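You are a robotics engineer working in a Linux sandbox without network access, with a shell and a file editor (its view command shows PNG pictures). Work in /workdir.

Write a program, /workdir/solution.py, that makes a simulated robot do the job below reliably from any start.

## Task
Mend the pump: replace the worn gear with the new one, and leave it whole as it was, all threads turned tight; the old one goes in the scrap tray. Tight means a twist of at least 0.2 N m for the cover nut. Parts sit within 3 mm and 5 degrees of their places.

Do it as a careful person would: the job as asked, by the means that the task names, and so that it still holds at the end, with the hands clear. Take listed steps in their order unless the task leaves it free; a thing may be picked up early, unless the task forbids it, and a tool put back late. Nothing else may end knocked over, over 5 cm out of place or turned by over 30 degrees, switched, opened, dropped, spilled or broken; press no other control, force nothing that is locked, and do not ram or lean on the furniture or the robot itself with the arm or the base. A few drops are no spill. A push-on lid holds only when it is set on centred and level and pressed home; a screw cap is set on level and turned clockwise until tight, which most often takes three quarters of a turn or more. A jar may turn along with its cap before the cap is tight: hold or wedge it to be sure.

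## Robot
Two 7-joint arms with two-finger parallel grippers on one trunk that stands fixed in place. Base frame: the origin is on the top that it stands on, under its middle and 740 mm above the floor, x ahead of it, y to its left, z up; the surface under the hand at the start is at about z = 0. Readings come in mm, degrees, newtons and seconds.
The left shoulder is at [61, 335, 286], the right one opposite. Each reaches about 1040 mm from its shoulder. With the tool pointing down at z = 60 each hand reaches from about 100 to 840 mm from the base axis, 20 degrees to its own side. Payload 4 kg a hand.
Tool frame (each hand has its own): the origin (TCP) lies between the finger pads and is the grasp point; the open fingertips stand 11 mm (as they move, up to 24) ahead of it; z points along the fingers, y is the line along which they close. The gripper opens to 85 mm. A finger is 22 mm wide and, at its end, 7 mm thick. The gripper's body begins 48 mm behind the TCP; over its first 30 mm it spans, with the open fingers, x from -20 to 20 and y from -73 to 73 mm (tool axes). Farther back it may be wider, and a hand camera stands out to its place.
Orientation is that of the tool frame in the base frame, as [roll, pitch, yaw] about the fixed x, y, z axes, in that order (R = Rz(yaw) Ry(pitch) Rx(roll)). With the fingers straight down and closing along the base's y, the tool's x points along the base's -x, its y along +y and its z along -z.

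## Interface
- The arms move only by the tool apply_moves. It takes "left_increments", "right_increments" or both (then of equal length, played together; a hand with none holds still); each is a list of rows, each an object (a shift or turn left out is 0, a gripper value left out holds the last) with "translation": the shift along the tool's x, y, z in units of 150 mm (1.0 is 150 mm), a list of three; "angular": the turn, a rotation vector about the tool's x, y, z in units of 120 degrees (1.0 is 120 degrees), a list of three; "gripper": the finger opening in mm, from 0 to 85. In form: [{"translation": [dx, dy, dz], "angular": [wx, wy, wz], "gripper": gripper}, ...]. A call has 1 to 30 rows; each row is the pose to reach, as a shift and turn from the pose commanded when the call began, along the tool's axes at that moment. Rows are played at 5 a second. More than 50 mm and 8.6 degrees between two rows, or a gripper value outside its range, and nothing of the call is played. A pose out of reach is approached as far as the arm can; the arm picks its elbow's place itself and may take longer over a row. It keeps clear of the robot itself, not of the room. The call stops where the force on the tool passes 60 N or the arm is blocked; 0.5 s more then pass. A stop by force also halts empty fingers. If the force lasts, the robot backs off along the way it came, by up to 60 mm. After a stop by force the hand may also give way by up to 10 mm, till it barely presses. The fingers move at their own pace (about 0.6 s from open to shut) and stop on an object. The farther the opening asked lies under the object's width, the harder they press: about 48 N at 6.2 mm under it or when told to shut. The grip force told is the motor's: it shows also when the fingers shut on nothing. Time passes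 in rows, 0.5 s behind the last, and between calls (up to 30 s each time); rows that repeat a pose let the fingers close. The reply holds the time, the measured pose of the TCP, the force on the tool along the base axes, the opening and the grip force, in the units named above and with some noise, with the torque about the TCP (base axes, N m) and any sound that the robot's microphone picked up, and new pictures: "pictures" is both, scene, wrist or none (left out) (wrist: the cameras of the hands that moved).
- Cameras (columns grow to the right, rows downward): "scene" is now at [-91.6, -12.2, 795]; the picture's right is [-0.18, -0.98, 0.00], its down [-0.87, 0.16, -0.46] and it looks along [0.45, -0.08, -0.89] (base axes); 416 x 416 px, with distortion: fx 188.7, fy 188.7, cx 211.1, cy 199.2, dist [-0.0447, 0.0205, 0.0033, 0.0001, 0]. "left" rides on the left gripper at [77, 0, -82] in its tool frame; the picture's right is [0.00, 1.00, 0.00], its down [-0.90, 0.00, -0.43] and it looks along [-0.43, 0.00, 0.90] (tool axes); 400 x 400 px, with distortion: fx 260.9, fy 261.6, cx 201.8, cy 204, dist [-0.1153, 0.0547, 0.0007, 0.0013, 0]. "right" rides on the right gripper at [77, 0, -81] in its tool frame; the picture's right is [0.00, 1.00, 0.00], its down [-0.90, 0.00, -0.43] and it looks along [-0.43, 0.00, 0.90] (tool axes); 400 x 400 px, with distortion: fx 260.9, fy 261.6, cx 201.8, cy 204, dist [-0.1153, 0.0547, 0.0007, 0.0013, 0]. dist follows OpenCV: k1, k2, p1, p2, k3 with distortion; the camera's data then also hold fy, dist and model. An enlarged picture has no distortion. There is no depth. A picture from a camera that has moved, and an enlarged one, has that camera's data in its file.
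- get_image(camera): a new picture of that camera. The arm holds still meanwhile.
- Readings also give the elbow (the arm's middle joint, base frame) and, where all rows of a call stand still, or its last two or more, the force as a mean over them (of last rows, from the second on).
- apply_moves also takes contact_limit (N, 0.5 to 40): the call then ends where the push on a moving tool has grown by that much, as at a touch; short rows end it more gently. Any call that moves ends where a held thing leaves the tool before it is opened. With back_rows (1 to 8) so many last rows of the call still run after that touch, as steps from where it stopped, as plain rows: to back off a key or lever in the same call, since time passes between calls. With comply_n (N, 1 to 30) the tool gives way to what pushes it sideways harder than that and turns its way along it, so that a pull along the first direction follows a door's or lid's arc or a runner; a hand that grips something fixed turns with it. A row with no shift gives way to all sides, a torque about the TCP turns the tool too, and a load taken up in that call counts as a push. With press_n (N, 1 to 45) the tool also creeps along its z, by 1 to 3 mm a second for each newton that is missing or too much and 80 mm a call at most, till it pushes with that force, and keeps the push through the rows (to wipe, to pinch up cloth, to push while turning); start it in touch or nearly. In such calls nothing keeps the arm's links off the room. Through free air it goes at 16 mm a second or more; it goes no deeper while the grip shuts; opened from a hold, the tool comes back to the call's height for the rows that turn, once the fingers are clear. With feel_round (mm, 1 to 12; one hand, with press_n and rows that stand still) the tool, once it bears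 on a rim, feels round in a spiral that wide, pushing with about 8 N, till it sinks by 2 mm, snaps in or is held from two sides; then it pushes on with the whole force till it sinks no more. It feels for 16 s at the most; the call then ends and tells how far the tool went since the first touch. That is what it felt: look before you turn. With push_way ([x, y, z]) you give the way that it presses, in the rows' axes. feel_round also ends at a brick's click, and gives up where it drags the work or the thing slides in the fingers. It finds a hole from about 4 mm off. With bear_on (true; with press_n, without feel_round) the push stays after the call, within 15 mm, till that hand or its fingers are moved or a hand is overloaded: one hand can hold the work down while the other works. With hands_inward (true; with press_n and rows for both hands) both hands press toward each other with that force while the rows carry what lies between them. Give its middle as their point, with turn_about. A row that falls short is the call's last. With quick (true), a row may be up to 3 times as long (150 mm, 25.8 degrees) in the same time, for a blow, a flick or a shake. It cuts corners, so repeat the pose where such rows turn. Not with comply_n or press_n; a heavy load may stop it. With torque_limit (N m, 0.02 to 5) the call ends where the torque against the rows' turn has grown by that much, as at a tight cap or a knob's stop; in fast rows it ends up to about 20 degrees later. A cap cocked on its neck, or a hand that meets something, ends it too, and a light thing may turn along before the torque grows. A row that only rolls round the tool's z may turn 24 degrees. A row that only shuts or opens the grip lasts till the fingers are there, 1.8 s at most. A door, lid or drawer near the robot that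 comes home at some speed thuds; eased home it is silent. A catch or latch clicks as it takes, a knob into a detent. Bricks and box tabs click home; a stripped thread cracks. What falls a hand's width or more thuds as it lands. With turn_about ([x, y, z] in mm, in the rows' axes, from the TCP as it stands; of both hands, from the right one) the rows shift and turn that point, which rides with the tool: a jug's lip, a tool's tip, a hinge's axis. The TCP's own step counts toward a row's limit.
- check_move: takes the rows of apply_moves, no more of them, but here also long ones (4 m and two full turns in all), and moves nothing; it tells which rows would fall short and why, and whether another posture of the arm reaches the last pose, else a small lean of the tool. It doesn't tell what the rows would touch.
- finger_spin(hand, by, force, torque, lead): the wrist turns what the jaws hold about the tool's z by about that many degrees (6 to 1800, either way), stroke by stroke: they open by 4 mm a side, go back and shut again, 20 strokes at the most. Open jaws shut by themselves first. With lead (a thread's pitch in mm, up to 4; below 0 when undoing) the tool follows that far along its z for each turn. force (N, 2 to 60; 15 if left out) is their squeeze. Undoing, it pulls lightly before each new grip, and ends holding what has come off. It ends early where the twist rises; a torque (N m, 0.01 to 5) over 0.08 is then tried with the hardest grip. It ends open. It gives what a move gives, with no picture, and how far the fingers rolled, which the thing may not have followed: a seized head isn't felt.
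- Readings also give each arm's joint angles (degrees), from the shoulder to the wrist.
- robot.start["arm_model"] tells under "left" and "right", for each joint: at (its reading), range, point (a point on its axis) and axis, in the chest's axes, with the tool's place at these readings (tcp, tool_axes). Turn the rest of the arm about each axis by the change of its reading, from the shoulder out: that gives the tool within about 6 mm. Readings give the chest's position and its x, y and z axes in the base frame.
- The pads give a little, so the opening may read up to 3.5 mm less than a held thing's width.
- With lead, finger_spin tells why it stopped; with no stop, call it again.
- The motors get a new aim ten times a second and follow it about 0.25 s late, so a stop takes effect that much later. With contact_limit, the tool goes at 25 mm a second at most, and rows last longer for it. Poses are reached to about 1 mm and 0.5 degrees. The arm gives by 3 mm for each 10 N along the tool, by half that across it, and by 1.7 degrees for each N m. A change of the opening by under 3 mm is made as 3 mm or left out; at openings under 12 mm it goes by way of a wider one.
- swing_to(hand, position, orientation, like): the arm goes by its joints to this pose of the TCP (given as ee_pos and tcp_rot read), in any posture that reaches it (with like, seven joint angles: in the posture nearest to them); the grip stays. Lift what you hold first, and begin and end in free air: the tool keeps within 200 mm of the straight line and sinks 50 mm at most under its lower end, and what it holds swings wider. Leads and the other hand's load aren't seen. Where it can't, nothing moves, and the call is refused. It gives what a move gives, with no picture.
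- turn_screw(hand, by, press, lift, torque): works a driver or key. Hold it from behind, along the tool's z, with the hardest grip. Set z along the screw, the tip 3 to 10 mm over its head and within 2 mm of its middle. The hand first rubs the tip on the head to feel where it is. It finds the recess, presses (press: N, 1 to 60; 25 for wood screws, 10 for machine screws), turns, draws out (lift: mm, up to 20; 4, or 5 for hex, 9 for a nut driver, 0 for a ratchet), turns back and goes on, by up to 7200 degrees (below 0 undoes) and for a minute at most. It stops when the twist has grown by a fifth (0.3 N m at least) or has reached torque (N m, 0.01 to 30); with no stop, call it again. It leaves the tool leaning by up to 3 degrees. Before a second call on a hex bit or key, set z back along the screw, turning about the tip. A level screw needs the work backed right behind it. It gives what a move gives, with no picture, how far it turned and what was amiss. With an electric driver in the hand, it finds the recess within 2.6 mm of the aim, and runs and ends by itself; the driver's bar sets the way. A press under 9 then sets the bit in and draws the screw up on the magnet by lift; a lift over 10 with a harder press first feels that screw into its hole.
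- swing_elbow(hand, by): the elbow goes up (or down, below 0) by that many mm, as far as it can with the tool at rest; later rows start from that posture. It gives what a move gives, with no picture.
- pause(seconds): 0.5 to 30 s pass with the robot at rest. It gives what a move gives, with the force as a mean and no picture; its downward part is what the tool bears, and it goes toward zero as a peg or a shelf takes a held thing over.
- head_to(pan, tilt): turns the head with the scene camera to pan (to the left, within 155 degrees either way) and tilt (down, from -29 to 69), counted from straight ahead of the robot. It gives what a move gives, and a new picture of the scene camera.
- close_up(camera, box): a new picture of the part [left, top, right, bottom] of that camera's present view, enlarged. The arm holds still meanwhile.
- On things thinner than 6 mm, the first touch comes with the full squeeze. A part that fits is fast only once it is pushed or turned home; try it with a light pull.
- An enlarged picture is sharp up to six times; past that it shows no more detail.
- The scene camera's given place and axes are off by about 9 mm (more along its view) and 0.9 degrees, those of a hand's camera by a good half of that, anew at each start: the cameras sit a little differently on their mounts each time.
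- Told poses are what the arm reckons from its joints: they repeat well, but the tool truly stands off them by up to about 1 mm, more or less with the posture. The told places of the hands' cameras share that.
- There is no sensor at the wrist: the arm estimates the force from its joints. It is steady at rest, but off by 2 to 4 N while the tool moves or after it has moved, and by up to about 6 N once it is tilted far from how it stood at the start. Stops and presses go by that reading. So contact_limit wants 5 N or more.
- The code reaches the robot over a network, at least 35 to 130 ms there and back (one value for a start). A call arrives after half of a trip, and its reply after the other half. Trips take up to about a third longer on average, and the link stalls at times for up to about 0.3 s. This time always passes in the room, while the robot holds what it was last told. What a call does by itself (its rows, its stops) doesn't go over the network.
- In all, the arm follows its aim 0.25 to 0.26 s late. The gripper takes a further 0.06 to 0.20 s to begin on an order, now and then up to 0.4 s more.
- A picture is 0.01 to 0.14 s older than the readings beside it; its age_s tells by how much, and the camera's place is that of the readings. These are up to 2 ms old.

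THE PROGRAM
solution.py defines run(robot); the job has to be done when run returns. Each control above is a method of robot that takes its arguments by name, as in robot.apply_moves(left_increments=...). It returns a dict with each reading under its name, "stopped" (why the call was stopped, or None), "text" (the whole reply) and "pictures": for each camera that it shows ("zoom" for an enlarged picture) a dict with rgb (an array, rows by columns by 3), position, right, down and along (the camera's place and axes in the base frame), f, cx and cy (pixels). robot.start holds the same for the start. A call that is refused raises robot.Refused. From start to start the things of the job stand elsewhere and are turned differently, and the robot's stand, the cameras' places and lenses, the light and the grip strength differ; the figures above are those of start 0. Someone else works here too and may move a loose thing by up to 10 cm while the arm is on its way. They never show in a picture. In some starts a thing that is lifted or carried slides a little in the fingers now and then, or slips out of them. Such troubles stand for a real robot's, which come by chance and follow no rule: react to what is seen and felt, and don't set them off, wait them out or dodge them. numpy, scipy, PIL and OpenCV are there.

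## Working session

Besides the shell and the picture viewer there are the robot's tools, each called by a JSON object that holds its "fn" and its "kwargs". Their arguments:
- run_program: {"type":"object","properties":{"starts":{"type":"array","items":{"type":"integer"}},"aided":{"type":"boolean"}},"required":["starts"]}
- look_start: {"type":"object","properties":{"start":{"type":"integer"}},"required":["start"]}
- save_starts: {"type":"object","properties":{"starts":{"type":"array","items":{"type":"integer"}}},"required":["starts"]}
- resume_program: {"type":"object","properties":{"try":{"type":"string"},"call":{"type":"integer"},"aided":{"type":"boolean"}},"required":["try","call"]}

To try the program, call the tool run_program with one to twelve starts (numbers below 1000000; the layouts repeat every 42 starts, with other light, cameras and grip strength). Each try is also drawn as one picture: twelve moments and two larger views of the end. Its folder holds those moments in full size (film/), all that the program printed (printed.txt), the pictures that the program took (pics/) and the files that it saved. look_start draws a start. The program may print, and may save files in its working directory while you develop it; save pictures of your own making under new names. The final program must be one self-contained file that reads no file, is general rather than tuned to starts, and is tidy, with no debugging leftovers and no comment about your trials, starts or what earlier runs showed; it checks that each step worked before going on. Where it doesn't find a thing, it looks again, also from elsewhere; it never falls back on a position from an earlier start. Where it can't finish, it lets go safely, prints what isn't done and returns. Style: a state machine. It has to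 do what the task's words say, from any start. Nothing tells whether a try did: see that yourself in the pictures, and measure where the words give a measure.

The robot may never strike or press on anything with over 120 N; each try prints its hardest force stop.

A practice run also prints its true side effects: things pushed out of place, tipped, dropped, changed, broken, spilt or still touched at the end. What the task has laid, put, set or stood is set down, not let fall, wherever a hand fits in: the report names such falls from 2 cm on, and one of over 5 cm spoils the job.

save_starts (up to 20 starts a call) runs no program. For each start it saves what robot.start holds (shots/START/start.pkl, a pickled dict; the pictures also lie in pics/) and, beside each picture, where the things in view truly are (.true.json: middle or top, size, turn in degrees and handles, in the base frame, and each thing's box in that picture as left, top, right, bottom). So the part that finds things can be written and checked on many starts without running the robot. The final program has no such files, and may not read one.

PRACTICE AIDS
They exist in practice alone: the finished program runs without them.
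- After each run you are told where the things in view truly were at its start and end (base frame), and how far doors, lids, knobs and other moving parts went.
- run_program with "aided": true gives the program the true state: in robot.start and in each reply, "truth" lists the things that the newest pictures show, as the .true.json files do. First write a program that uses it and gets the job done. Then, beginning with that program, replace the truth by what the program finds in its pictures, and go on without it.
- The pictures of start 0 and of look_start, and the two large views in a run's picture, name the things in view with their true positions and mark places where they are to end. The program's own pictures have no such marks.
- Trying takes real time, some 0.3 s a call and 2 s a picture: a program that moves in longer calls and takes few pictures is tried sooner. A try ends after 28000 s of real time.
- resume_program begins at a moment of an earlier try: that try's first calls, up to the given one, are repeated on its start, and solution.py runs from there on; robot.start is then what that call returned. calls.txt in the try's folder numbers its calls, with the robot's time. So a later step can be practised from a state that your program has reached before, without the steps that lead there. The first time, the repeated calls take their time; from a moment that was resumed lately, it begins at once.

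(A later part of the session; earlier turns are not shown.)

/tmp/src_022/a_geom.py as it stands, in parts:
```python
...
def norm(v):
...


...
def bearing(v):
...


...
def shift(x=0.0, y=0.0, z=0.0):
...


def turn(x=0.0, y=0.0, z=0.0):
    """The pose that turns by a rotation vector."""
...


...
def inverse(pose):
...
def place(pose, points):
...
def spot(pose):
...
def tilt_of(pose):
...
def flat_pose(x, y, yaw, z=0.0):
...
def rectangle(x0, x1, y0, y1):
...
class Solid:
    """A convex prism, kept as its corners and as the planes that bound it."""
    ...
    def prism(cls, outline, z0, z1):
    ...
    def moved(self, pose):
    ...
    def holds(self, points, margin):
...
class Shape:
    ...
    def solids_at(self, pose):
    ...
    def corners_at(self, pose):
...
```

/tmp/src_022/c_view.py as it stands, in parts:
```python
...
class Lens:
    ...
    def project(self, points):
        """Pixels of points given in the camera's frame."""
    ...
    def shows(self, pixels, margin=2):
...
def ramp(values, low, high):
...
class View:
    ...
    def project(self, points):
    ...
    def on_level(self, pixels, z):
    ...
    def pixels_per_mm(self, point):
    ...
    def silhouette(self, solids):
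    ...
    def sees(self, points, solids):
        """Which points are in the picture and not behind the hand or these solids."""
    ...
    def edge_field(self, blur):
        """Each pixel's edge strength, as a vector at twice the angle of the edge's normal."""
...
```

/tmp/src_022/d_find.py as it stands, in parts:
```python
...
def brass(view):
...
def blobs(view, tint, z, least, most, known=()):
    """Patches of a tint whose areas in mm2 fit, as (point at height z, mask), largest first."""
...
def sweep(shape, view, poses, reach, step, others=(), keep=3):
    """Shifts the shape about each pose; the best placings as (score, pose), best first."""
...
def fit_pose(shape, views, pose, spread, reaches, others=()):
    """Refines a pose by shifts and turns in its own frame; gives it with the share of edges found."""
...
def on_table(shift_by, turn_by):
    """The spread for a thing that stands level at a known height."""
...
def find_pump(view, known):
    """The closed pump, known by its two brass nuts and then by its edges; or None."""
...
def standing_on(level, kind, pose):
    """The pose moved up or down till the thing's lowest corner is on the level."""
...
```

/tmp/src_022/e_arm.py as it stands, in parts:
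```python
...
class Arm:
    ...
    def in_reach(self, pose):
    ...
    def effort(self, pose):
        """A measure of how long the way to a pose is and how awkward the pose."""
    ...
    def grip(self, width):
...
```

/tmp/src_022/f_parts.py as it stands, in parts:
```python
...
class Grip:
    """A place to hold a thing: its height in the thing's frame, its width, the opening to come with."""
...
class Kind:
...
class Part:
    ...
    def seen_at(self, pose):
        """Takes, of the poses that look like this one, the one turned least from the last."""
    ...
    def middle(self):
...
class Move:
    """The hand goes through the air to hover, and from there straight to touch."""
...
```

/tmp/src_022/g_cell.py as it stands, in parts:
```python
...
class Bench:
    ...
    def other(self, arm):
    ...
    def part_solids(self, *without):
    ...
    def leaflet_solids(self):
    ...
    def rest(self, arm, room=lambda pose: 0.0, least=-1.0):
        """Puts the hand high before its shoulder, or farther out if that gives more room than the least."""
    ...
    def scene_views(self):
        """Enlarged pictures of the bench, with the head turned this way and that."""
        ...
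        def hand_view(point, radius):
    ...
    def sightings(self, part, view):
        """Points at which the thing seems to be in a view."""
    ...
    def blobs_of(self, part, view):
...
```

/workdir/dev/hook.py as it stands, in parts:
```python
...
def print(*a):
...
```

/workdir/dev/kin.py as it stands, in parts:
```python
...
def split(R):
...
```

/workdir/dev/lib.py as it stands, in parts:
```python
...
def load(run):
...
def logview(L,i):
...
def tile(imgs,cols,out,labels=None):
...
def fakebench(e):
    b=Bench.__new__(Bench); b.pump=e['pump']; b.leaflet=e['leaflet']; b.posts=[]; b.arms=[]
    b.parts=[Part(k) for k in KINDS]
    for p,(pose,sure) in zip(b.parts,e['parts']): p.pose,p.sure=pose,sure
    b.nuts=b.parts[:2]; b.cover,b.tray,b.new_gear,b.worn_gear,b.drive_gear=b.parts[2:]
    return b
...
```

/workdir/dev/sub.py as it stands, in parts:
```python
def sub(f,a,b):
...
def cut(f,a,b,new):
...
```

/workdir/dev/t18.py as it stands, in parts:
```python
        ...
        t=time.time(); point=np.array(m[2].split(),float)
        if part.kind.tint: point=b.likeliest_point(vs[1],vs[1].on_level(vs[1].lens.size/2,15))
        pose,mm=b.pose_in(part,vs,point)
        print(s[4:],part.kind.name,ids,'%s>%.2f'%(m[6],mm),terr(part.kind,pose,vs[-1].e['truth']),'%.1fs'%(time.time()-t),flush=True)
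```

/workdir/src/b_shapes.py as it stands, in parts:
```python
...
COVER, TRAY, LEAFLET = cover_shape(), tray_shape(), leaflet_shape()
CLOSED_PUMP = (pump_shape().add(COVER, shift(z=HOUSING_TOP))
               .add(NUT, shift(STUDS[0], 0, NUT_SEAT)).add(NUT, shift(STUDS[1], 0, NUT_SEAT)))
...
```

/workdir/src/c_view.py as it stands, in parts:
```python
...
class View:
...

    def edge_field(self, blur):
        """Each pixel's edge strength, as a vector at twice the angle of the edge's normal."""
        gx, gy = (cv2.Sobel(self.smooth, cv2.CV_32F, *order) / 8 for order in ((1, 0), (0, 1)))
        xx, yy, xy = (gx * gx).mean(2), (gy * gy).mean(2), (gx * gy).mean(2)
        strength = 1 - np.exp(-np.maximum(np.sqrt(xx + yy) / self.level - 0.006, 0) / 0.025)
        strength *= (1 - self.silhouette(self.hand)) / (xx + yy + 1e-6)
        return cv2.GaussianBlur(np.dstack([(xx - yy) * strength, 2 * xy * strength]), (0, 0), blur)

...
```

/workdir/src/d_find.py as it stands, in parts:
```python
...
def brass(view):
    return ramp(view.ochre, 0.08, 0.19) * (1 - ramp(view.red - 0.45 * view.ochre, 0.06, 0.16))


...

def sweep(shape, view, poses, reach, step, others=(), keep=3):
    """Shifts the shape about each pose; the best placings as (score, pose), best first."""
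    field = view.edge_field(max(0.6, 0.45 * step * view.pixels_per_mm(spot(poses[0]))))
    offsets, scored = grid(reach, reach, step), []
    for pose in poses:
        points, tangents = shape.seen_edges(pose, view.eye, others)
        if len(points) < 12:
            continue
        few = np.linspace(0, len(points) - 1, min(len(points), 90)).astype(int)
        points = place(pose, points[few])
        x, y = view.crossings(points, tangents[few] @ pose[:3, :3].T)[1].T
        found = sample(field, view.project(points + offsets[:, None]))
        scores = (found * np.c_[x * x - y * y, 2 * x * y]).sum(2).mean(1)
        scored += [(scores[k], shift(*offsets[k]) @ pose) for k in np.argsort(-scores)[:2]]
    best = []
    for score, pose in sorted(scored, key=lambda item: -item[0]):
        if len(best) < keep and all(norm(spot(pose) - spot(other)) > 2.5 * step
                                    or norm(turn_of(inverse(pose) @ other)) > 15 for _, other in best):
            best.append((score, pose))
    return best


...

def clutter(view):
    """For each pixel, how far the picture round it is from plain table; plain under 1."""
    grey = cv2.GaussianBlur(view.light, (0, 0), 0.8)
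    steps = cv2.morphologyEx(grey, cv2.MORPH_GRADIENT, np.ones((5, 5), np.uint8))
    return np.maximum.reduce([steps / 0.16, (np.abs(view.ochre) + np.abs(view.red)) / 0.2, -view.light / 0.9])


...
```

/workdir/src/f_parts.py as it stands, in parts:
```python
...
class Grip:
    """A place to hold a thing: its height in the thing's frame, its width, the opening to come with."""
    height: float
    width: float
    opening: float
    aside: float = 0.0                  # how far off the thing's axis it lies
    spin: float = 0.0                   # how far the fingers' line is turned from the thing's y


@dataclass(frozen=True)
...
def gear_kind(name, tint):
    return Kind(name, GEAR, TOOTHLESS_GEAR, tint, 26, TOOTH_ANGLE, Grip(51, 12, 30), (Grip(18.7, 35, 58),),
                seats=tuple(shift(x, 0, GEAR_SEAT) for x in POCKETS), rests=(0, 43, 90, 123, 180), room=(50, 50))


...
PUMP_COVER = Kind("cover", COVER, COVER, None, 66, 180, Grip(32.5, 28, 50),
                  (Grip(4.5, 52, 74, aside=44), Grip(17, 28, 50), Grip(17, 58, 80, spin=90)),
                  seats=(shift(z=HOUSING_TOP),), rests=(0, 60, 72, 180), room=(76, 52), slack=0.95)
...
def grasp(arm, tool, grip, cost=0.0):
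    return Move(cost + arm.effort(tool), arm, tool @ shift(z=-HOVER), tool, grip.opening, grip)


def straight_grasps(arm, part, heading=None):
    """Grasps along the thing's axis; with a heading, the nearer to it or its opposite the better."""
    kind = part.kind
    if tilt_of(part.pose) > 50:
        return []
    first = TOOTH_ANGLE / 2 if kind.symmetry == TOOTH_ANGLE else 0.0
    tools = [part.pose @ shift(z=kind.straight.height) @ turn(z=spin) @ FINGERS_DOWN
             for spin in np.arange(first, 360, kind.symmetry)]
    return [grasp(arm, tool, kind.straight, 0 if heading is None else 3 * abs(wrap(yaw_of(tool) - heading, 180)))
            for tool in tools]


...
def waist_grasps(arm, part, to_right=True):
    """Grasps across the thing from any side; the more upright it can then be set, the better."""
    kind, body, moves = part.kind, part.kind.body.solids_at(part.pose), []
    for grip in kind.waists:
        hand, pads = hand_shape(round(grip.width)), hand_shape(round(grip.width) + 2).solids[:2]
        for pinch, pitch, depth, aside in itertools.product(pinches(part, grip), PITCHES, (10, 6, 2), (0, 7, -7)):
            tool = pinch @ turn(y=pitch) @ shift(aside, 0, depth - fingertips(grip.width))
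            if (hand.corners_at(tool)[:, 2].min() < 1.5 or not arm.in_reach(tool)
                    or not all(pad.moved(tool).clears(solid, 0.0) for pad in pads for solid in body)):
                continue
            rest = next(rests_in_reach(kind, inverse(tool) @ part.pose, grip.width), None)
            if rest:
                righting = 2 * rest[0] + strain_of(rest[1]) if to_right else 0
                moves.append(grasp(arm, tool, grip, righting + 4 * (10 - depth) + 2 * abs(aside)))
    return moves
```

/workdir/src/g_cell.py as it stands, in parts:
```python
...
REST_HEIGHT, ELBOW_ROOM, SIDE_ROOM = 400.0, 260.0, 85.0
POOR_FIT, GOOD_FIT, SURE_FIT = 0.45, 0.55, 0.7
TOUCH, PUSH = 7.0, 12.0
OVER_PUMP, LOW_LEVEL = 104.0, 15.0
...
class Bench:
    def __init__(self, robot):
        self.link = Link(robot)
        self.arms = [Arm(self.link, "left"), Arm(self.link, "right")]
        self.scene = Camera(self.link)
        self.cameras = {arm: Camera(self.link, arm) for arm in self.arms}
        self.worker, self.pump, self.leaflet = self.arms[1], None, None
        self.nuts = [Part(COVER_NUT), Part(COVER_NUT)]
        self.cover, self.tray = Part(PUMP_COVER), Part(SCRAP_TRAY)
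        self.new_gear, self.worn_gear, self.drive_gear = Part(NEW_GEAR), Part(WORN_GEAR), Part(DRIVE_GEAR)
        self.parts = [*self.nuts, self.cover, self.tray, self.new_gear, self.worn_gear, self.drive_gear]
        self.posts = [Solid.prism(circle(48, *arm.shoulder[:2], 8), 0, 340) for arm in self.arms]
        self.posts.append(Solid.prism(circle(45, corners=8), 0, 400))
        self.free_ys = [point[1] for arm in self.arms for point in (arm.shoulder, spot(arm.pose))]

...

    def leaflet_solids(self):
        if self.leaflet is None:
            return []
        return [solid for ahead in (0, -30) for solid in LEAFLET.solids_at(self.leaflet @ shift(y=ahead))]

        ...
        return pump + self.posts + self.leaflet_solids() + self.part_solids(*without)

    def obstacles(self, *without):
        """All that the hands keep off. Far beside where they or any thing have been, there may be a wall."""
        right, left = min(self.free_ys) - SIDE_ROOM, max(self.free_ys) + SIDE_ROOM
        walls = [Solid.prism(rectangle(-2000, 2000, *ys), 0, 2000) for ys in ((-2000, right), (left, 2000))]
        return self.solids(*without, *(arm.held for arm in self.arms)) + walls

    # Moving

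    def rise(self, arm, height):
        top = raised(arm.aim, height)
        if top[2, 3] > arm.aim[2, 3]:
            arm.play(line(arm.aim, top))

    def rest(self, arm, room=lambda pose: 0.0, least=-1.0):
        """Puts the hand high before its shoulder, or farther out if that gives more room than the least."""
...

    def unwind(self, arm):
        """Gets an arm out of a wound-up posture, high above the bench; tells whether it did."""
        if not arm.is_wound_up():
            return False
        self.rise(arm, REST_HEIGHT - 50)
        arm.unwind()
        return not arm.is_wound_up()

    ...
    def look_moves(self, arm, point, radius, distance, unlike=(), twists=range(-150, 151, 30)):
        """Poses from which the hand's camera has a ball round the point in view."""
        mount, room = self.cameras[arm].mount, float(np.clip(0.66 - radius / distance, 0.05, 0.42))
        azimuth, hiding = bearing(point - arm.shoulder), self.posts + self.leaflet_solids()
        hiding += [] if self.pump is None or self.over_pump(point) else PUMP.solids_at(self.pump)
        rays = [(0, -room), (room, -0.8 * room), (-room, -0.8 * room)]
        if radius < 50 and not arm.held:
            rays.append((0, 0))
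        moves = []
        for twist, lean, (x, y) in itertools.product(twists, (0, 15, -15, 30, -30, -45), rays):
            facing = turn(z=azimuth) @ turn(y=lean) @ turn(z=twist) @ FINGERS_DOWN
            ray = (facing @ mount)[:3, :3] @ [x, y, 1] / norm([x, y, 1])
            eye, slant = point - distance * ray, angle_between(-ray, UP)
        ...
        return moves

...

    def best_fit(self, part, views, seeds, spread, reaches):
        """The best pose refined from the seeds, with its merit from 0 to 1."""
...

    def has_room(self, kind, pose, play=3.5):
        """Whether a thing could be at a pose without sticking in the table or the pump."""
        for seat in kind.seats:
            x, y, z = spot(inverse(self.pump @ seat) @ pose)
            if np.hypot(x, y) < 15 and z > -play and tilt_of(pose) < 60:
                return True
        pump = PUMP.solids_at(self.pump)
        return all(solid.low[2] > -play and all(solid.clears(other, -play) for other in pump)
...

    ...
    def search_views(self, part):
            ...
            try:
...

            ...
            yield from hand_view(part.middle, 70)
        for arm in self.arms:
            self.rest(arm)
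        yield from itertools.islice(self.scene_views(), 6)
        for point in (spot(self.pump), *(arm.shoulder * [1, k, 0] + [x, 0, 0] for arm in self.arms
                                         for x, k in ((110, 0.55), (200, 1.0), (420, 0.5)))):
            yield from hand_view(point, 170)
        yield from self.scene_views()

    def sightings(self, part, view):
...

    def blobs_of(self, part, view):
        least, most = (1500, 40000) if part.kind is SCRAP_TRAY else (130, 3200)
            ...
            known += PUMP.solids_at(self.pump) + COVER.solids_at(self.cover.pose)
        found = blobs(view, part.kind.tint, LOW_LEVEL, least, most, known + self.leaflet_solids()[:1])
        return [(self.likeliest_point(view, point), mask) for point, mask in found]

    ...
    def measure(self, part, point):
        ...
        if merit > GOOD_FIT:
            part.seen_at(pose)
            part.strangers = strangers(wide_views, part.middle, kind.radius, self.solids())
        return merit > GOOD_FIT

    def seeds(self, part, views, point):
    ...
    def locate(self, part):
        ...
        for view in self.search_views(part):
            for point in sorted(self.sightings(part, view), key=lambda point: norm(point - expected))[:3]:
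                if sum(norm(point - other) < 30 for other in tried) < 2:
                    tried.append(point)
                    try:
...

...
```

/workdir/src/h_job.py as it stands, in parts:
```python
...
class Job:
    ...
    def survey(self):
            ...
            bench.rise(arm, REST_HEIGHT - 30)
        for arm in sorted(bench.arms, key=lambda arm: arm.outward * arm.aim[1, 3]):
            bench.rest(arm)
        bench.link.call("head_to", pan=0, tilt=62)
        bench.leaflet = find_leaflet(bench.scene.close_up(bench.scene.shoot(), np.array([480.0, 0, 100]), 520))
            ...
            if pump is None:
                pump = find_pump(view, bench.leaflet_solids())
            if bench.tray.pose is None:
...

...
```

View /tmp/a.png

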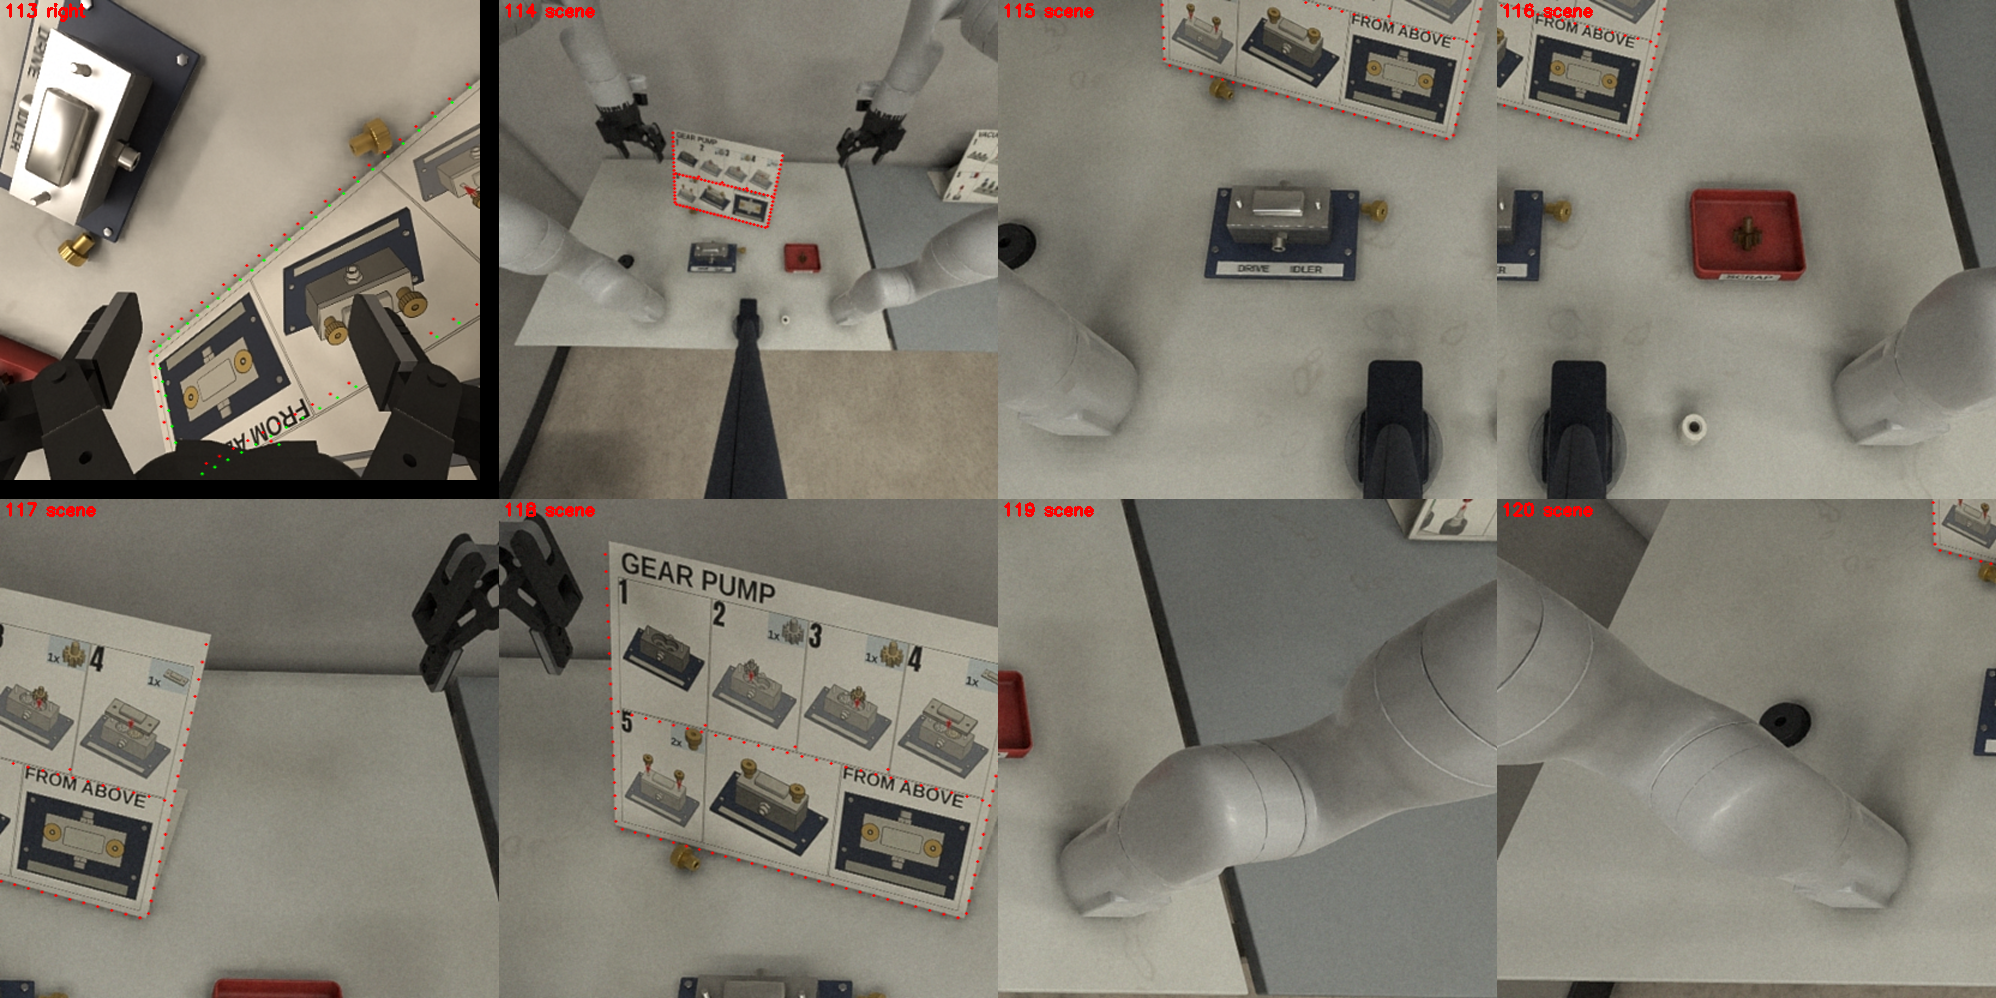

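```bash
cd /workdir; cat > /tmp/e.py <<'E'
exec(open('dev/sub.py').read())
# A: resting both arms
sub('g','''    def unwind(self, arm):''','''    def rest_both(self):
        """Clears the scene camera's view; the hand that is farther across goes first."""
        for arm in sorted(self.arms, key=lambda arm: arm.outward * arm.aim[1, 3]):
            with contextlib.suppress(Setback):
                self.rest(arm)

    def unwind(self, arm):''')
sub('g','''        for arm in self.arms:
            self.rest(arm)
        yield from itertools''','''        self.rest_both()
        yield from itertools''')
sub('g','''            yield from hand_view(point, 170)
        yield from self.scene_views()''','''            yield from hand_view(point, 170)
        self.rest_both()
        yield from self.scene_views()''')
sub('h','''        for arm in sorted(bench.arms, key=lambda arm: arm.outward * arm.aim[1, 3]):
            bench.rest(arm)
''','''        bench.rest_both()
''')
# B: flip grip
sub('f','Grip(4.5, 52, 74, aside=44)','Grip(4.5, 52, 74, aside=30)')
sub('f','''            if (hand.corners_at(tool)[:, 2].min() < 1.5 or not arm.in_reach(tool)
''','''            if (hand.corners_at(tool)[:, 2].min() < 1.5 or not arm.in_reach(tool)
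                    or place(inverse(tool), middle)[2] < 0
''')
sub('f','''    kind, body, moves = part.kind, part.kind.body.solids_at(part.pose), []
''','''    kind, body, middle, moves = part.kind, part.kind.body.solids_at(part.pose), part.middle, []
''')
# C: has_room
sub('g','''        for seat in kind.seats:
            x, y, z = spot(inverse(self.pump @ seat) @ pose)
            if np.hypot(x, y) < 15 and z > -play and tilt_of(pose) < 60:
                return True
''','''        for seat in kind.seats:
            corners = kind.body.corners_at(inverse(self.pump @ seat) @ pose)
            if norm(corners.mean(0)[:2]) < 15 and corners[:, 2].min() > -play:
                return True
''')
# D: shaft grip
sub('f','''    return Kind(name, GEAR, TOOTHLESS_GEAR, tint, 26, TOOTH_ANGLE, Grip(51, 12, 30), (Grip(18.7, 35, 58),),
                seats=tuple(shift(x, 0, GEAR_SEAT) for x in POCKETS), rests=(0, 43, 90, 123, 180), room=(50, 50))''',
'''    return Kind(name, GEAR, TOOTHLESS_GEAR, tint, 26, TOOTH_ANGLE, Grip(51, 12, 30),
                (Grip(18.7, 35, 58), Grip(38, 12, 30, cost=150)), rests=(0, 43, 90, 123, 180),
                seats=tuple(shift(x, 0, GEAR_SEAT) for x in POCKETS), room=(50, 50))''')
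sub('f','''    spin: float = 0.0                   # how far the fingers' line is turned from the thing's y
''','''    spin: float = 0.0                   # how far the fingers' line is turned from the thing's y
    cost: float = 0.0
''')
sub('f','return Move(cost + arm.effort(tool), arm,','return Move(cost + grip.cost + arm.effort(tool), arm,')
# E: brass
sub('d','''    return ramp(view.ochre, 0.08, 0.19) * (1 - ramp(view.red - 0.45 * view.ochre, 0.06, 0.16))''',
'''    return (ramp(view.ochre, 0.08, 0.19) * ramp(view.red, -0.12, -0.04)
            * (1 - ramp(view.red - 0.45 * view.ochre, 0.06, 0.16)))''')
sub('g','''            for point in sorted(self.sightings(part, view), key=lambda point: norm(point - expected))[:3]:
                if sum(norm(point - other) < 30 for other in tried) < 2:
''','''            for point in sorted(self.sightings(part, view), key=lambda point: norm(point - expected))[:3]:
                if norm(point - expected) < SEARCH_RANGE and sum(norm(point - other) < 30 for other in tried) < 2:
''')
sub('g','''POOR_FIT, GOOD_FIT, SURE_FIT = 0.45, 0.55, 0.7
''','''SEARCH_RANGE = 620.0
POOR_FIT, GOOD_FIT, SURE_FIT = 0.45, 0.6, 0.7
''')
E
python3 /tmp/e.py; cat dev/sub.py
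cat > /tmp/t.py <<'E'
exec(open('/workdir/dev/lib.py').read())
L=load('022_start37'); v=logview(L,113); b=fakebench(v.e)
print(b.sightings(b.nuts[0],v), [p for p,_ in blobs(v,brass,15,130,3200)])
cv2.imwrite('/tmp/a.png',np.hstack([v.rgb[...,::-1],cv2.cvtColor((brass(v)*255).astype(np.uint8),8),cv2.cvtColor(np.clip(128+v.ochre*300,0,255).astype(np.uint8),8),cv2.cvtColor(np.clip(128+v.red*300,0,255).astype(np.uint8),8)]))
E
python3 /tmp/t.py
```

```text
def sub(f,a,b):
    f=f if '/' in f else __import__('glob').glob(f'/workdir/src/{f}_*.py')[0]
    s=open(f).read(); assert s.count(a)==1,(f,s.count(a),a); open(f,'w').write(s.replace(a,b))
def cut(f,a,b,new):
    f=f if '/' in f else __import__('glob').glob(f'/workdir/src/{f}_*.py')[0]
    s=open(f).read(); assert s.count(a)==1,(f,s.count(a),a); i=s.index(a); j=s.index(b,i+1) if b else len(s); open(f,'w').write(s[:i]+new+s[j:])
[array([458.94, 243.96,  15.  ])] [array([458.94, 243.96,  15.  ]), array([282.18,  30.26,  15.  ]), array([594.85, 144.83,  15.  ]), array([486.43, -12.23,  15.  ]), array([546.02,  71.44,  15.  ]), array([461.43, -96.73,  15.  ])]
```

View /tmp/a.png

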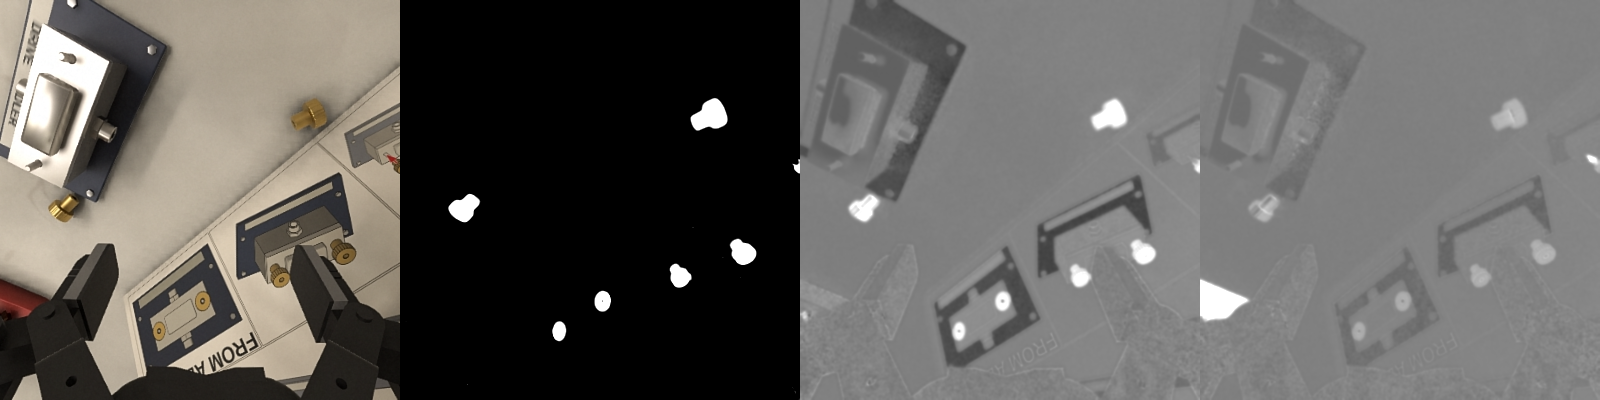

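```bash
cd /workdir; cat > /tmp/e.py <<'E'
exec(open('dev/sub.py').read())
sub('b','''CLOSED_PUMP = (''','''LEAFLET_PICTURES = Solid.bar([[-75, 35], [91, 35], [57, 262]], -210, 210)
CLOSED_PUMP = (''')
cut('g','    def leaflet_solids(self):','    # Moving','''    def screens(self):
        """The tall things that may stand in the way of a look."""
        return self.posts + ([] if self.leaflet is None else [LEAFLET_PICTURES.moved(self.leaflet)])

    def solids(self, *without):
        pump = [] if self.pump is None else PUMP.solids_at(self.pump)
        return pump + self.screens() + self.part_solids(*without)

    def obstacles(self, *without):
        """All that the hands keep off. Far beside where they or any thing have been, there may be a wall."""
        right, left = min(self.free_ys) - SIDE_ROOM, max(self.free_ys) + SIDE_ROOM
        fixed = [Solid.prism(rectangle(-2000, 2000, *ys), 0, 2000) for ys in ((-2000, right), (left, 2000))]
        if self.leaflet is not None:
            fixed += LEAFLET.solids_at(self.leaflet) + LEAFLET.solids_at(self.leaflet @ shift(y=-self.leaflet_doubt))
        return self.solids(*without, *(arm.held for arm in self.arms)) + fixed

''')
sub('g','''        self.worker, self.pump, self.leaflet = self.arms[1], None, None
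''','''        self.worker, self.pump = self.arms[1], None
        self.leaflet, self.leaflet_doubt = None, 30.0
''')
sub('g','bearing(point - arm.shoulder), self.posts + self.leaflet_solids()','bearing(point - arm.shoulder), self.screens()')
sub('g','known + self.leaflet_solids()[:1])','known + self.screens())')
sub('h','find_pump(view, bench.leaflet_solids())','find_pump(view, bench.screens())')
sub('g','''    def best_fit(self, part, views''','''    def refit_leaflet(self, views):
        pose, share = fit_pose(LEAFLET, views, self.leaflet, on_table(15, 3), (30, 20, 12, 8, 5, 3))
        if share > GOOD_FIT:
            self.leaflet, self.leaflet_doubt = pose, 5.0

    def best_fit(self, part, views''')
sub('g','''            part.seen_at(pose)
            part.strangers''','''            part.seen_at(pose)
            if self.leaflet is not None and LEAFLET.solids_at(self.leaflet)[0].holds(part.middle[None], 60)[0]:
                self.refit_leaflet(wide_views)
            part.strangers''')
E
python3 /tmp/e.py; grep -n leaflet_solids src/*.py dev/hook.py dev/lib.py; sed -i 's/b.posts=\[\]; b.arms=\[\]/b.posts=[Solid.prism(circle(48,61,y,8),0,340) for y in (335,-335)]+[Solid.prism(circle(45,corners=8),0,400)]; b.arms=[]; b.leaflet_doubt=30./' dev/lib.py
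cat > dev/t21.py <<'E'
# cover sightings in logged wide views
exec(open('/workdir/dev/lib.py').read())
import time
for spec in sys.argv[1:]:
    run,ids=spec.split(':'); L=load(run); used={i for f in L['fits'] for i in f[1]}
    for i in eval('['+ids+']'):
        v=logview(L,i)
        if i in used or (v.e['cam']=='scene' and v.lens.dist.any()): continue
        T=[t for e in L['views'][i:] for t in e['truth'] or [] if t['name']=='pump cover' and 'centre' in t][0]
        b=fakebench(v.e); t=time.time(); pts=b.sightings(b.cover,v)
        print(run[4:],i,v.e['cam'],'in view' if v.lens.shows(v.project(np.array(T['centre']))) else '-',T['centre'],T['tilt'],[(int(p[0]),int(p[1]),'OK' if norm((p-T['centre'])[:2])<35 else '') for p in pts],'%.1fs'%(time.time()-t))
E
python3 dev/t21.py '022_start35:*range(79,121),124,129' '022_start36:402,*range(466,490)' 022_start16:30,89,97
```

```text
start35 79 right - [9.0, 205.0, 11.0] 180 [(204, -204, ''), (204, -204, ''), (209, -204, ''), (213, 90, '')] 1.5s
start35 80 right - [9.0, 205.0, 11.0] 180 [(207, -210, ''), (207, -203, ''), (213, -210, ''), (213, 90, '')] 1.5s
start35 82 right - [9.0, 205.0, 11.0] 180 [(213, 90, '')] 1.4s
start35 84 right in view [9.0, 205.0, 11.0] 180 [(239, -247, ''), (197, -211, ''), (213, 90, '')] 1.5s
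start35 86 right in view [9.0, 205.0, 11.0] 180 [(212, -209, ''), (212, -209, ''), (149, -259, '')] 1.4s
start35 88 right in view [9.0, 205.0, 11.0] 180 [(241, -243, ''), (241, -264, ''), (200, -160, '')] 1.5s
start35 90 right - [9.0, 205.0, 11.0] 180 [(212, -206, ''), (212, -210, ''), (147, -253, ''), (213, 90, '')] 1.4s
start35 93 scene in view [9.0, 205.0, 11.0] 180 [(522, -24, ''), (528, -11, ''), (213, 90, '')] 1.2s
start35 94 right - [9.0, 205.0, 11.0] 180 [(222, -211, ''), (202, -204, ''), (213, 90, '')] 1.5s
start35 96 right - [9.0, 205.0, 11.0] 180 [(213, 90, '')] 1.4s
start35 98 scene - [9.0, 205.0, 11.0] 180 [(523, -21, ''), (523, -1, ''), (211, -216, ''), (213, 90, '')] 1.2s
start35 99 scene - [9.0, 205.0, 11.0] 180 [(520, -24, ''), (526, -5, ''), (474, -5, '')] 1.2s
start35 100 scene - [9.0, 205.0, 11.0] 180 [(526, -24, ''), (526, -4, ''), (454, 105, '')] 1.2s
start35 101 scene - [9.0, 205.0, 11.0] 180 [(277, -554, ''), (277, -554, ''), (212, -300, '')] 1.2s
start35 102 right - [9.0, 205.0, 11.0] 180 [(246, -249, ''), (197, -293, ''), (197, -347, '')] 1.3s
start35 104 right - [9.0, 205.0, 11.0] 180 [(234, -248, ''), (149, -260, ''), (247, -243, '')] 1.6s
start35 106 right - [9.0, 205.0, 11.0] 180 [(172, -805, '')] 1.7s
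start35 108 right in view [9.0, 205.0, 11.0] 180 [(212, -313, ''), (222, -313, ''), (222, -313, ''), (213, 90, '')] 1.6s
start35 110 right - [9.0, 205.0, 11.0] 180 [(217, -315, ''), (202, -315, ''), (170, -496, '')] 1.6s
start35 112 right - [9.0, 205.0, 11.0] 180 [(8, -509, ''), (123, -499, '')] 1.7s
start35 114 scene in view [9.0, 205.0, 11.0] 180 [] 1.5s
start35 115 right in view [9.0, 205.0, 11.0] 180 [(199, -211, ''), (212, -211, ''), (213, 90, '')] 1.7s
start35 116 right in view [9.0, 205.0, 11.0] 180 [(351, 112, ''), (213, 90, '')] 1.8s
start35 117 right in view [9.0, 205.0, 11.0] 180 [(354, 102, ''), (213, 90, '')] 1.7s
start35 119 right in view [9.0, 205.0, 11.0] 180 [(213, 90, '')] 1.7s
start35 124 right in view [9.0, 205.0, 11.0] 180 [(213, 90, '')] 1.8s
start35 129 right in view [9.0, 205.0, 11.0] 180 [(213, 90, '')] 1.8s
start36 402 right in view [148.0, 120.0, 11.0] 180 [(249, -157, ''), (255, -157, ''), (255, -157, ''), (262, 139, '')] 1.8s
start36 466 right in view [202.0, -39.0, 11.0] 180 [(255, -157, ''), (255, -162, ''), (223, -199, '')] 1.8s
start36 467 right in view [202.0, -39.0, 11.0] 180 [(196, -38, 'OK'), (249, -160, ''), (286, -203, '')] 1.7s
start36 469 right in view [202.0, -39.0, 11.0] 180 [(248, -156, ''), (248, -156, ''), (208, -41, 'OK')] 1.7s
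start36 471 right in view [202.0, -39.0, 11.0] 180 [(196, -37, 'OK'), (249, -160, ''), (286, -202, '')] 1.5s
start36 473 right in view [202.0, -39.0, 11.0] 180 [(247, -155, ''), (247, -155, ''), (213, -40, 'OK')] 1.5s
start36 475 right in view [202.0, -39.0, 11.0] 180 [(292, -198, ''), (212, -33, 'OK'), (196, -33, 'OK')] 1.5s
start36 477 right - [202.0, -39.0, 11.0] 180 [(256, -165, ''), (256, -165, ''), (182, -205, '')] 1.5s
start36 480 scene in view [202.0, -39.0, 11.0] 180 [(557, 131, ''), (262, 139, '')] 1.4s
start36 481 right in view [202.0, -39.0, 11.0] 180 [(200, -46, 'OK'), (252, -157, ''), (213, -33, 'OK'), (262, 139, '')] 1.5s
start36 483 right in view [202.0, -39.0, 11.0] 180 [(193, -42, 'OK'), (211, -42, 'OK'), (262, 139, '')] 1.5s
start36 485 right in view [202.0, -39.0, 11.0] 180 [(262, 139, '')] 1.5s
start36 487 right in view [202.0, -39.0, 11.0] 180 [(250, -158, ''), (250, -158, ''), (196, -50, 'OK'), (262, 140, '')] 1.8s
start36 488 right in view [202.0, -39.0, 11.0] 180 [(254, -158, ''), (254, -158, ''), (196, -48, 'OK'), (262, 140, '')] 1.8s
start16 30 right in view [77.0, 84.0, 11.0] 180 [(-16, -8, ''), (70, 78, 'OK'), (213, 89, '')] 1.6s
start16 89 right in view [73.0, 88.0, 11.0] 180 [(-6, 10, ''), (101, 41, ''), (213, 88, '')] 1.5s
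start16 97 right in view [72.0, 87.0, 11.0] 180 [(13, 7, ''), (213, 88, '')] 1.6s
```

```bash
cd /workdir; cat > /tmp/e.py <<'E'
exec(open('dev/sub.py').read())
sub('c','''    def edge_field(self, blur):
        """Each pixel's edge strength, as a vector at twice the angle of the edge's normal."""
''','''    def edge_field(self, blur, known):
        """Each pixel's edge strength, as a vector at twice the angle of the edge's normal; none on known solids."""
        rim = 2 * int(0.3 * self.doubt + 3) + 1
        blind = cv2.dilate(self.silhouette([*self.hand, *known]), np.ones((rim, rim), np.uint8))
''')
sub('c','strength *= (1 - self.silhouette(self.hand)) / (xx + yy + 1e-6)','strength *= (1 - blind) / (xx + yy + 1e-6)')
sub('d','def sweep(shape, view, poses, reach, step, others=(), keep=3):','def sweep(shape, view, poses, reach, step, others=(), keep=3, known=()):')
sub('d','view.pixels_per_mm(spot(poses[0]))))\n','view.pixels_per_mm(spot(poses[0]))), known)\n')
cut('g','''        kind = part.kind
        if kind is PUMP_COVER:
            middle = view''','    def blobs_of','''        if part.kind.tint:
            return [point for point, _ in self.blobs_of(part, view)]
        known = self.solids(part, *(other for other in self.parts if not other.sure and other is not self.tray))
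        points = outlines(part.kind, view, known + ([] if self.leaflet is None else LEAFLET.solids_at(self.leaflet)))
        on_pump = place(self.pump, [0, 0, HOUSING_TOP + 10])
        return points + [on_pump] * bool(view.sees(on_pump[None], [])[0])

''')
sub('d','def clutter(view):','''def outlines(kind, view, known):
    """Points of the table at which a flat thing's edges seem to be, whichever side is up."""
    middle = view.on_level(view.lens.size * [0.5, 0.4], 0)
    reach = min(0.7 * view.lens.size[0] / view.pixels_per_mm(middle), 300)
    poses = [flat_pose(*middle[:2], yaw) @ standing_on(0, kind, turn(x=roll))
             for yaw in range(0, 180, 6) for roll in (0, 180)]
    points = []
    for score, pose in sweep(kind.shape, view, poses, reach, max(4.0, reach / 45), keep=20, known=known):
        point = kind.body.corners_at(pose).mean(0)
        if score > SC and all(norm(point - other) > kind.radius for other in points):
            points.append(point); print('   %.2f'%score,end='')
    return points[:2]

SC=0.1
def clutter(view):''')
E
python3 /tmp/e.py; sed -i "s/^        T=\[t for e in.*/        T=[t for e in L['views'][i:] for t in e['truth'] or [] if t['name']=='pump cover' and 'centre' in t][0]\n        if run=='022_start35' and i<121: T=dict(centre=[341.,103,11],tilt=180)/" dev/t21.py
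python3 dev/t21.py '022_start35:*range(79,121),124,129' '022_start36:402,*range(466,490)' 022_start16:30,89,97
```

```text
   0.25   0.17   0.16   0.12   0.12start35 79 right in view [341.0, 103, 11] 180 [(340, 103, 'OK'), (240, -216, ''), (213, 90, '')] 3.8s
   0.25   0.17   0.16   0.15   0.14   0.13start35 80 right in view [341.0, 103, 11] 180 [(339, 101, 'OK'), (239, -218, ''), (213, 90, '')] 3.9s
   0.24   0.23   0.22   0.18   0.13start35 82 right in view [341.0, 103, 11] 180 [(340, 103, 'OK'), (246, -229, ''), (213, 90, '')] 3.9s
   0.26   0.16   0.11start35 84 right - [341.0, 103, 11] 180 [(239, -233, ''), (38, -26, '')] 4.0s
   0.26   0.18   0.11   0.11start35 86 right - [341.0, 103, 11] 180 [(248, -225, ''), (40, 11, '')] 3.9s
   0.25   0.20   0.18   0.13start35 88 right in view [341.0, 103, 11] 180 [(240, -238, ''), (350, 58, '')] 4.1s
   0.27   0.17start35 90 right - [341.0, 103, 11] 180 [(249, -232, ''), (49, 5, '')] 3.6s
   0.20   0.10start35 93 scene in view [341.0, 103, 11] 180 [(348, 103, 'OK'), (154, 410, ''), (213, 90, '')] 3.3s
   0.28   0.17   0.14   0.13start35 94 right in view [341.0, 103, 11] 180 [(342, 102, 'OK'), (22, 28, ''), (213, 90, '')] 4.2s
   0.20   0.16   0.14start35 96 right in view [341.0, 103, 11] 180 [(339, 100, 'OK'), (85, -33, ''), (213, 90, '')] 4.5s
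   0.20   0.17   0.17   0.17   0.16   0.15   0.14start35 98 scene in view [341.0, 103, 11] 180 [(388, -36, ''), (542, -296, ''), (213, 90, '')] 3.1s
   0.18   0.16   0.16   0.16   0.12   0.10start35 99 scene - [341.0, 103, 11] 180 [(488, -233, ''), (795, -346, '')] 3.1s
   0.28   0.24   0.22   0.21start35 100 scene in view [341.0, 103, 11] 180 [(821, 469, ''), (988, 463, '')] 3.2s
   0.21   0.20   0.19   0.18   0.17   0.17start35 101 scene - [341.0, 103, 11] 180 [(517, -548, ''), (-16, -554, '')] 3.1s
   0.26   0.19   0.19   0.17start35 102 right - [341.0, 103, 11] 180 [(245, -249, ''), (165, -542, '')] 3.6s
start35 104 right - [341.0, 103, 11] 180 [] 3.8s
   0.19start35 106 right - [341.0, 103, 11] 180 [(55, -566, '')] 3.8s
   0.23   0.21   0.20start35 108 right in view [341.0, 103, 11] 180 [(256, -290, ''), (230, -506, '')] 3.7s
   0.28   0.22start35 110 right - [341.0, 103, 11] 180 [(185, -499, ''), (250, -286, '')] 3.9s
   0.22   0.20   0.17   0.11start35 112 right - [341.0, 103, 11] 180 [(132, -505, ''), (22, -512, '')] 3.7s
   0.18   0.15   0.15   0.13   0.13   0.13   0.10start35 114 scene - [341.0, 103, 11] 180 [(495, 768, ''), (562, 768, '')] 3.2s
   0.36   0.27   0.18   0.16start35 115 right in view [341.0, 103, 11] 180 [(351, 108, 'OK'), (245, -217, ''), (213, 90, '')] 3.8s
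   0.33   0.19   0.17   0.15start35 116 right in view [341.0, 103, 11] 180 [(342, 105, 'OK'), (28, 32, ''), (213, 90, '')] 3.9s
   0.34   0.19   0.15start35 117 right in view [341.0, 103, 11] 180 [(342, 105, 'OK'), (249, -201, ''), (213, 90, '')] 3.9s
   0.34   0.15   0.12   0.11start35 119 right in view [341.0, 103, 11] 180 [(340, 102, 'OK'), (216, 19, ''), (213, 90, '')] 3.9s
   0.18   0.16   0.13start35 124 right in view [9.0, 205.0, 11.0] 180 [(59, 239, ''), (116, -74, ''), (213, 90, '')] 3.8s
   0.19   0.15   0.12start35 129 right in view [9.0, 205.0, 11.0] 180 [(56, 239, ''), (114, -62, ''), (213, 90, '')] 3.8s
   0.35   0.15   0.15   0.14   0.13start36 402 right in view [148.0, 120.0, 11.0] 180 [(148, 122, 'OK'), (21, 29, ''), (262, 139, '')] 3.6s
   0.26   0.12   0.12   0.12   0.10start36 466 right in view [202.0, -39.0, 11.0] 180 [(204, -35, 'OK'), (27, -22, '')] 3.7s
   0.36   0.13   0.12start36 467 right in view [202.0, -39.0, 11.0] 180 [(199, -36, 'OK'), (27, -115, '')] 4.1s
   0.13   0.12start36 469 right in view [202.0, -39.0, 11.0] 180 [(10, -485, ''), (90, -485, '')] 4.0s
   0.37   0.12   0.12   0.12start36 471 right in view [202.0, -39.0, 11.0] 180 [(199, -40, 'OK'), (27, -113, '')] 3.8s
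   0.12   0.11   0.11start36 473 right in view [202.0, -39.0, 11.0] 180 [(9, -490, ''), (75, -490, '')] 4.1s
   0.39   0.19   0.14start36 475 right in view [202.0, -39.0, 11.0] 180 [(203, -37, 'OK'), (38, 68, '')] 4.3s
   0.21   0.10   0.10start36 477 right - [202.0, -39.0, 11.0] 180 [(132, -479, ''), (92, -299, '')] 4.2s
   0.22   0.22   0.19start36 480 scene in view [202.0, -39.0, 11.0] 180 [(250, 276, ''), (210, -23, 'OK'), (262, 139, '')] 3.4s
   0.46   0.18   0.16   0.14start36 481 right in view [202.0, -39.0, 11.0] 180 [(199, -36, 'OK'), (39, 23, ''), (262, 139, '')] 4.3s
   0.40   0.15   0.14start36 483 right in view [202.0, -39.0, 11.0] 180 [(202, -35, 'OK'), (56, -142, ''), (262, 139, '')] 4.3s
   0.22   0.18   0.14   0.13start36 485 right in view [202.0, -39.0, 11.0] 180 [(259, -53, ''), (259, 207, ''), (262, 139, '')] 4.2s
   0.37   0.16   0.14   0.14start36 487 right in view [202.0, -39.0, 11.0] 180 [(202, -37, 'OK'), (22, 28, ''), (262, 140, '')] 4.1s
   0.48   0.18   0.15   0.14start36 488 right in view [202.0, -39.0, 11.0] 180 [(201, -38, 'OK'), (41, 21, ''), (262, 140, '')] 3.9s
   0.30   0.16   0.15   0.13start16 30 right in view [77.0, 84.0, 11.0] 180 [(74, 79, 'OK'), (29, -80, ''), (213, 89, '')] 3.8s
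   0.30   0.19   0.14   0.11   0.10start16 89 right in view [73.0, 88.0, 11.0] 180 [(69, 86, 'OK'), (82, -9, ''), (213, 88, '')] 4.0s
   0.24   0.10start16 97 right in view [72.0, 87.0, 11.0] 180 [(69, 84, 'OK'), (107, 0, ''), (213, 88, '')] 4.0s
```

```bash
cd /workdir; cat > /tmp/e.py <<'E'
exec(open('dev/sub.py').read())
sub('d',"points.append(point); print('   %.2f'%score,end='')","points.append(point)")
sub('d',"score > SC and","score > 0.19 and")
sub('d',"SC=0.1\n","\n")
E
python3 /tmp/e.py; cat > /tmp/t.py <<'E'
exec(open('/workdir/dev/lib.py').read())
L=load('022_start35'); imgs=[]
for i in (84,98,124):
    v=logview(L,i); b=fakebench(v.e); known=b.solids(b.cover)+LEAFLET.solids_at(b.leaflet)
    f=v.edge_field(1.5,known); imgs+=[cv2.resize(x,(400,400)) for x in [v.rgb[...,::-1],cv2.cvtColor((np.linalg.norm(f,axis=2)*400).clip(0,255).astype(np.uint8),8)]]
tile(imgs,4,'/tmp/a.png')
E
python3 /tmp/t.py
```

```text
(no output)
```

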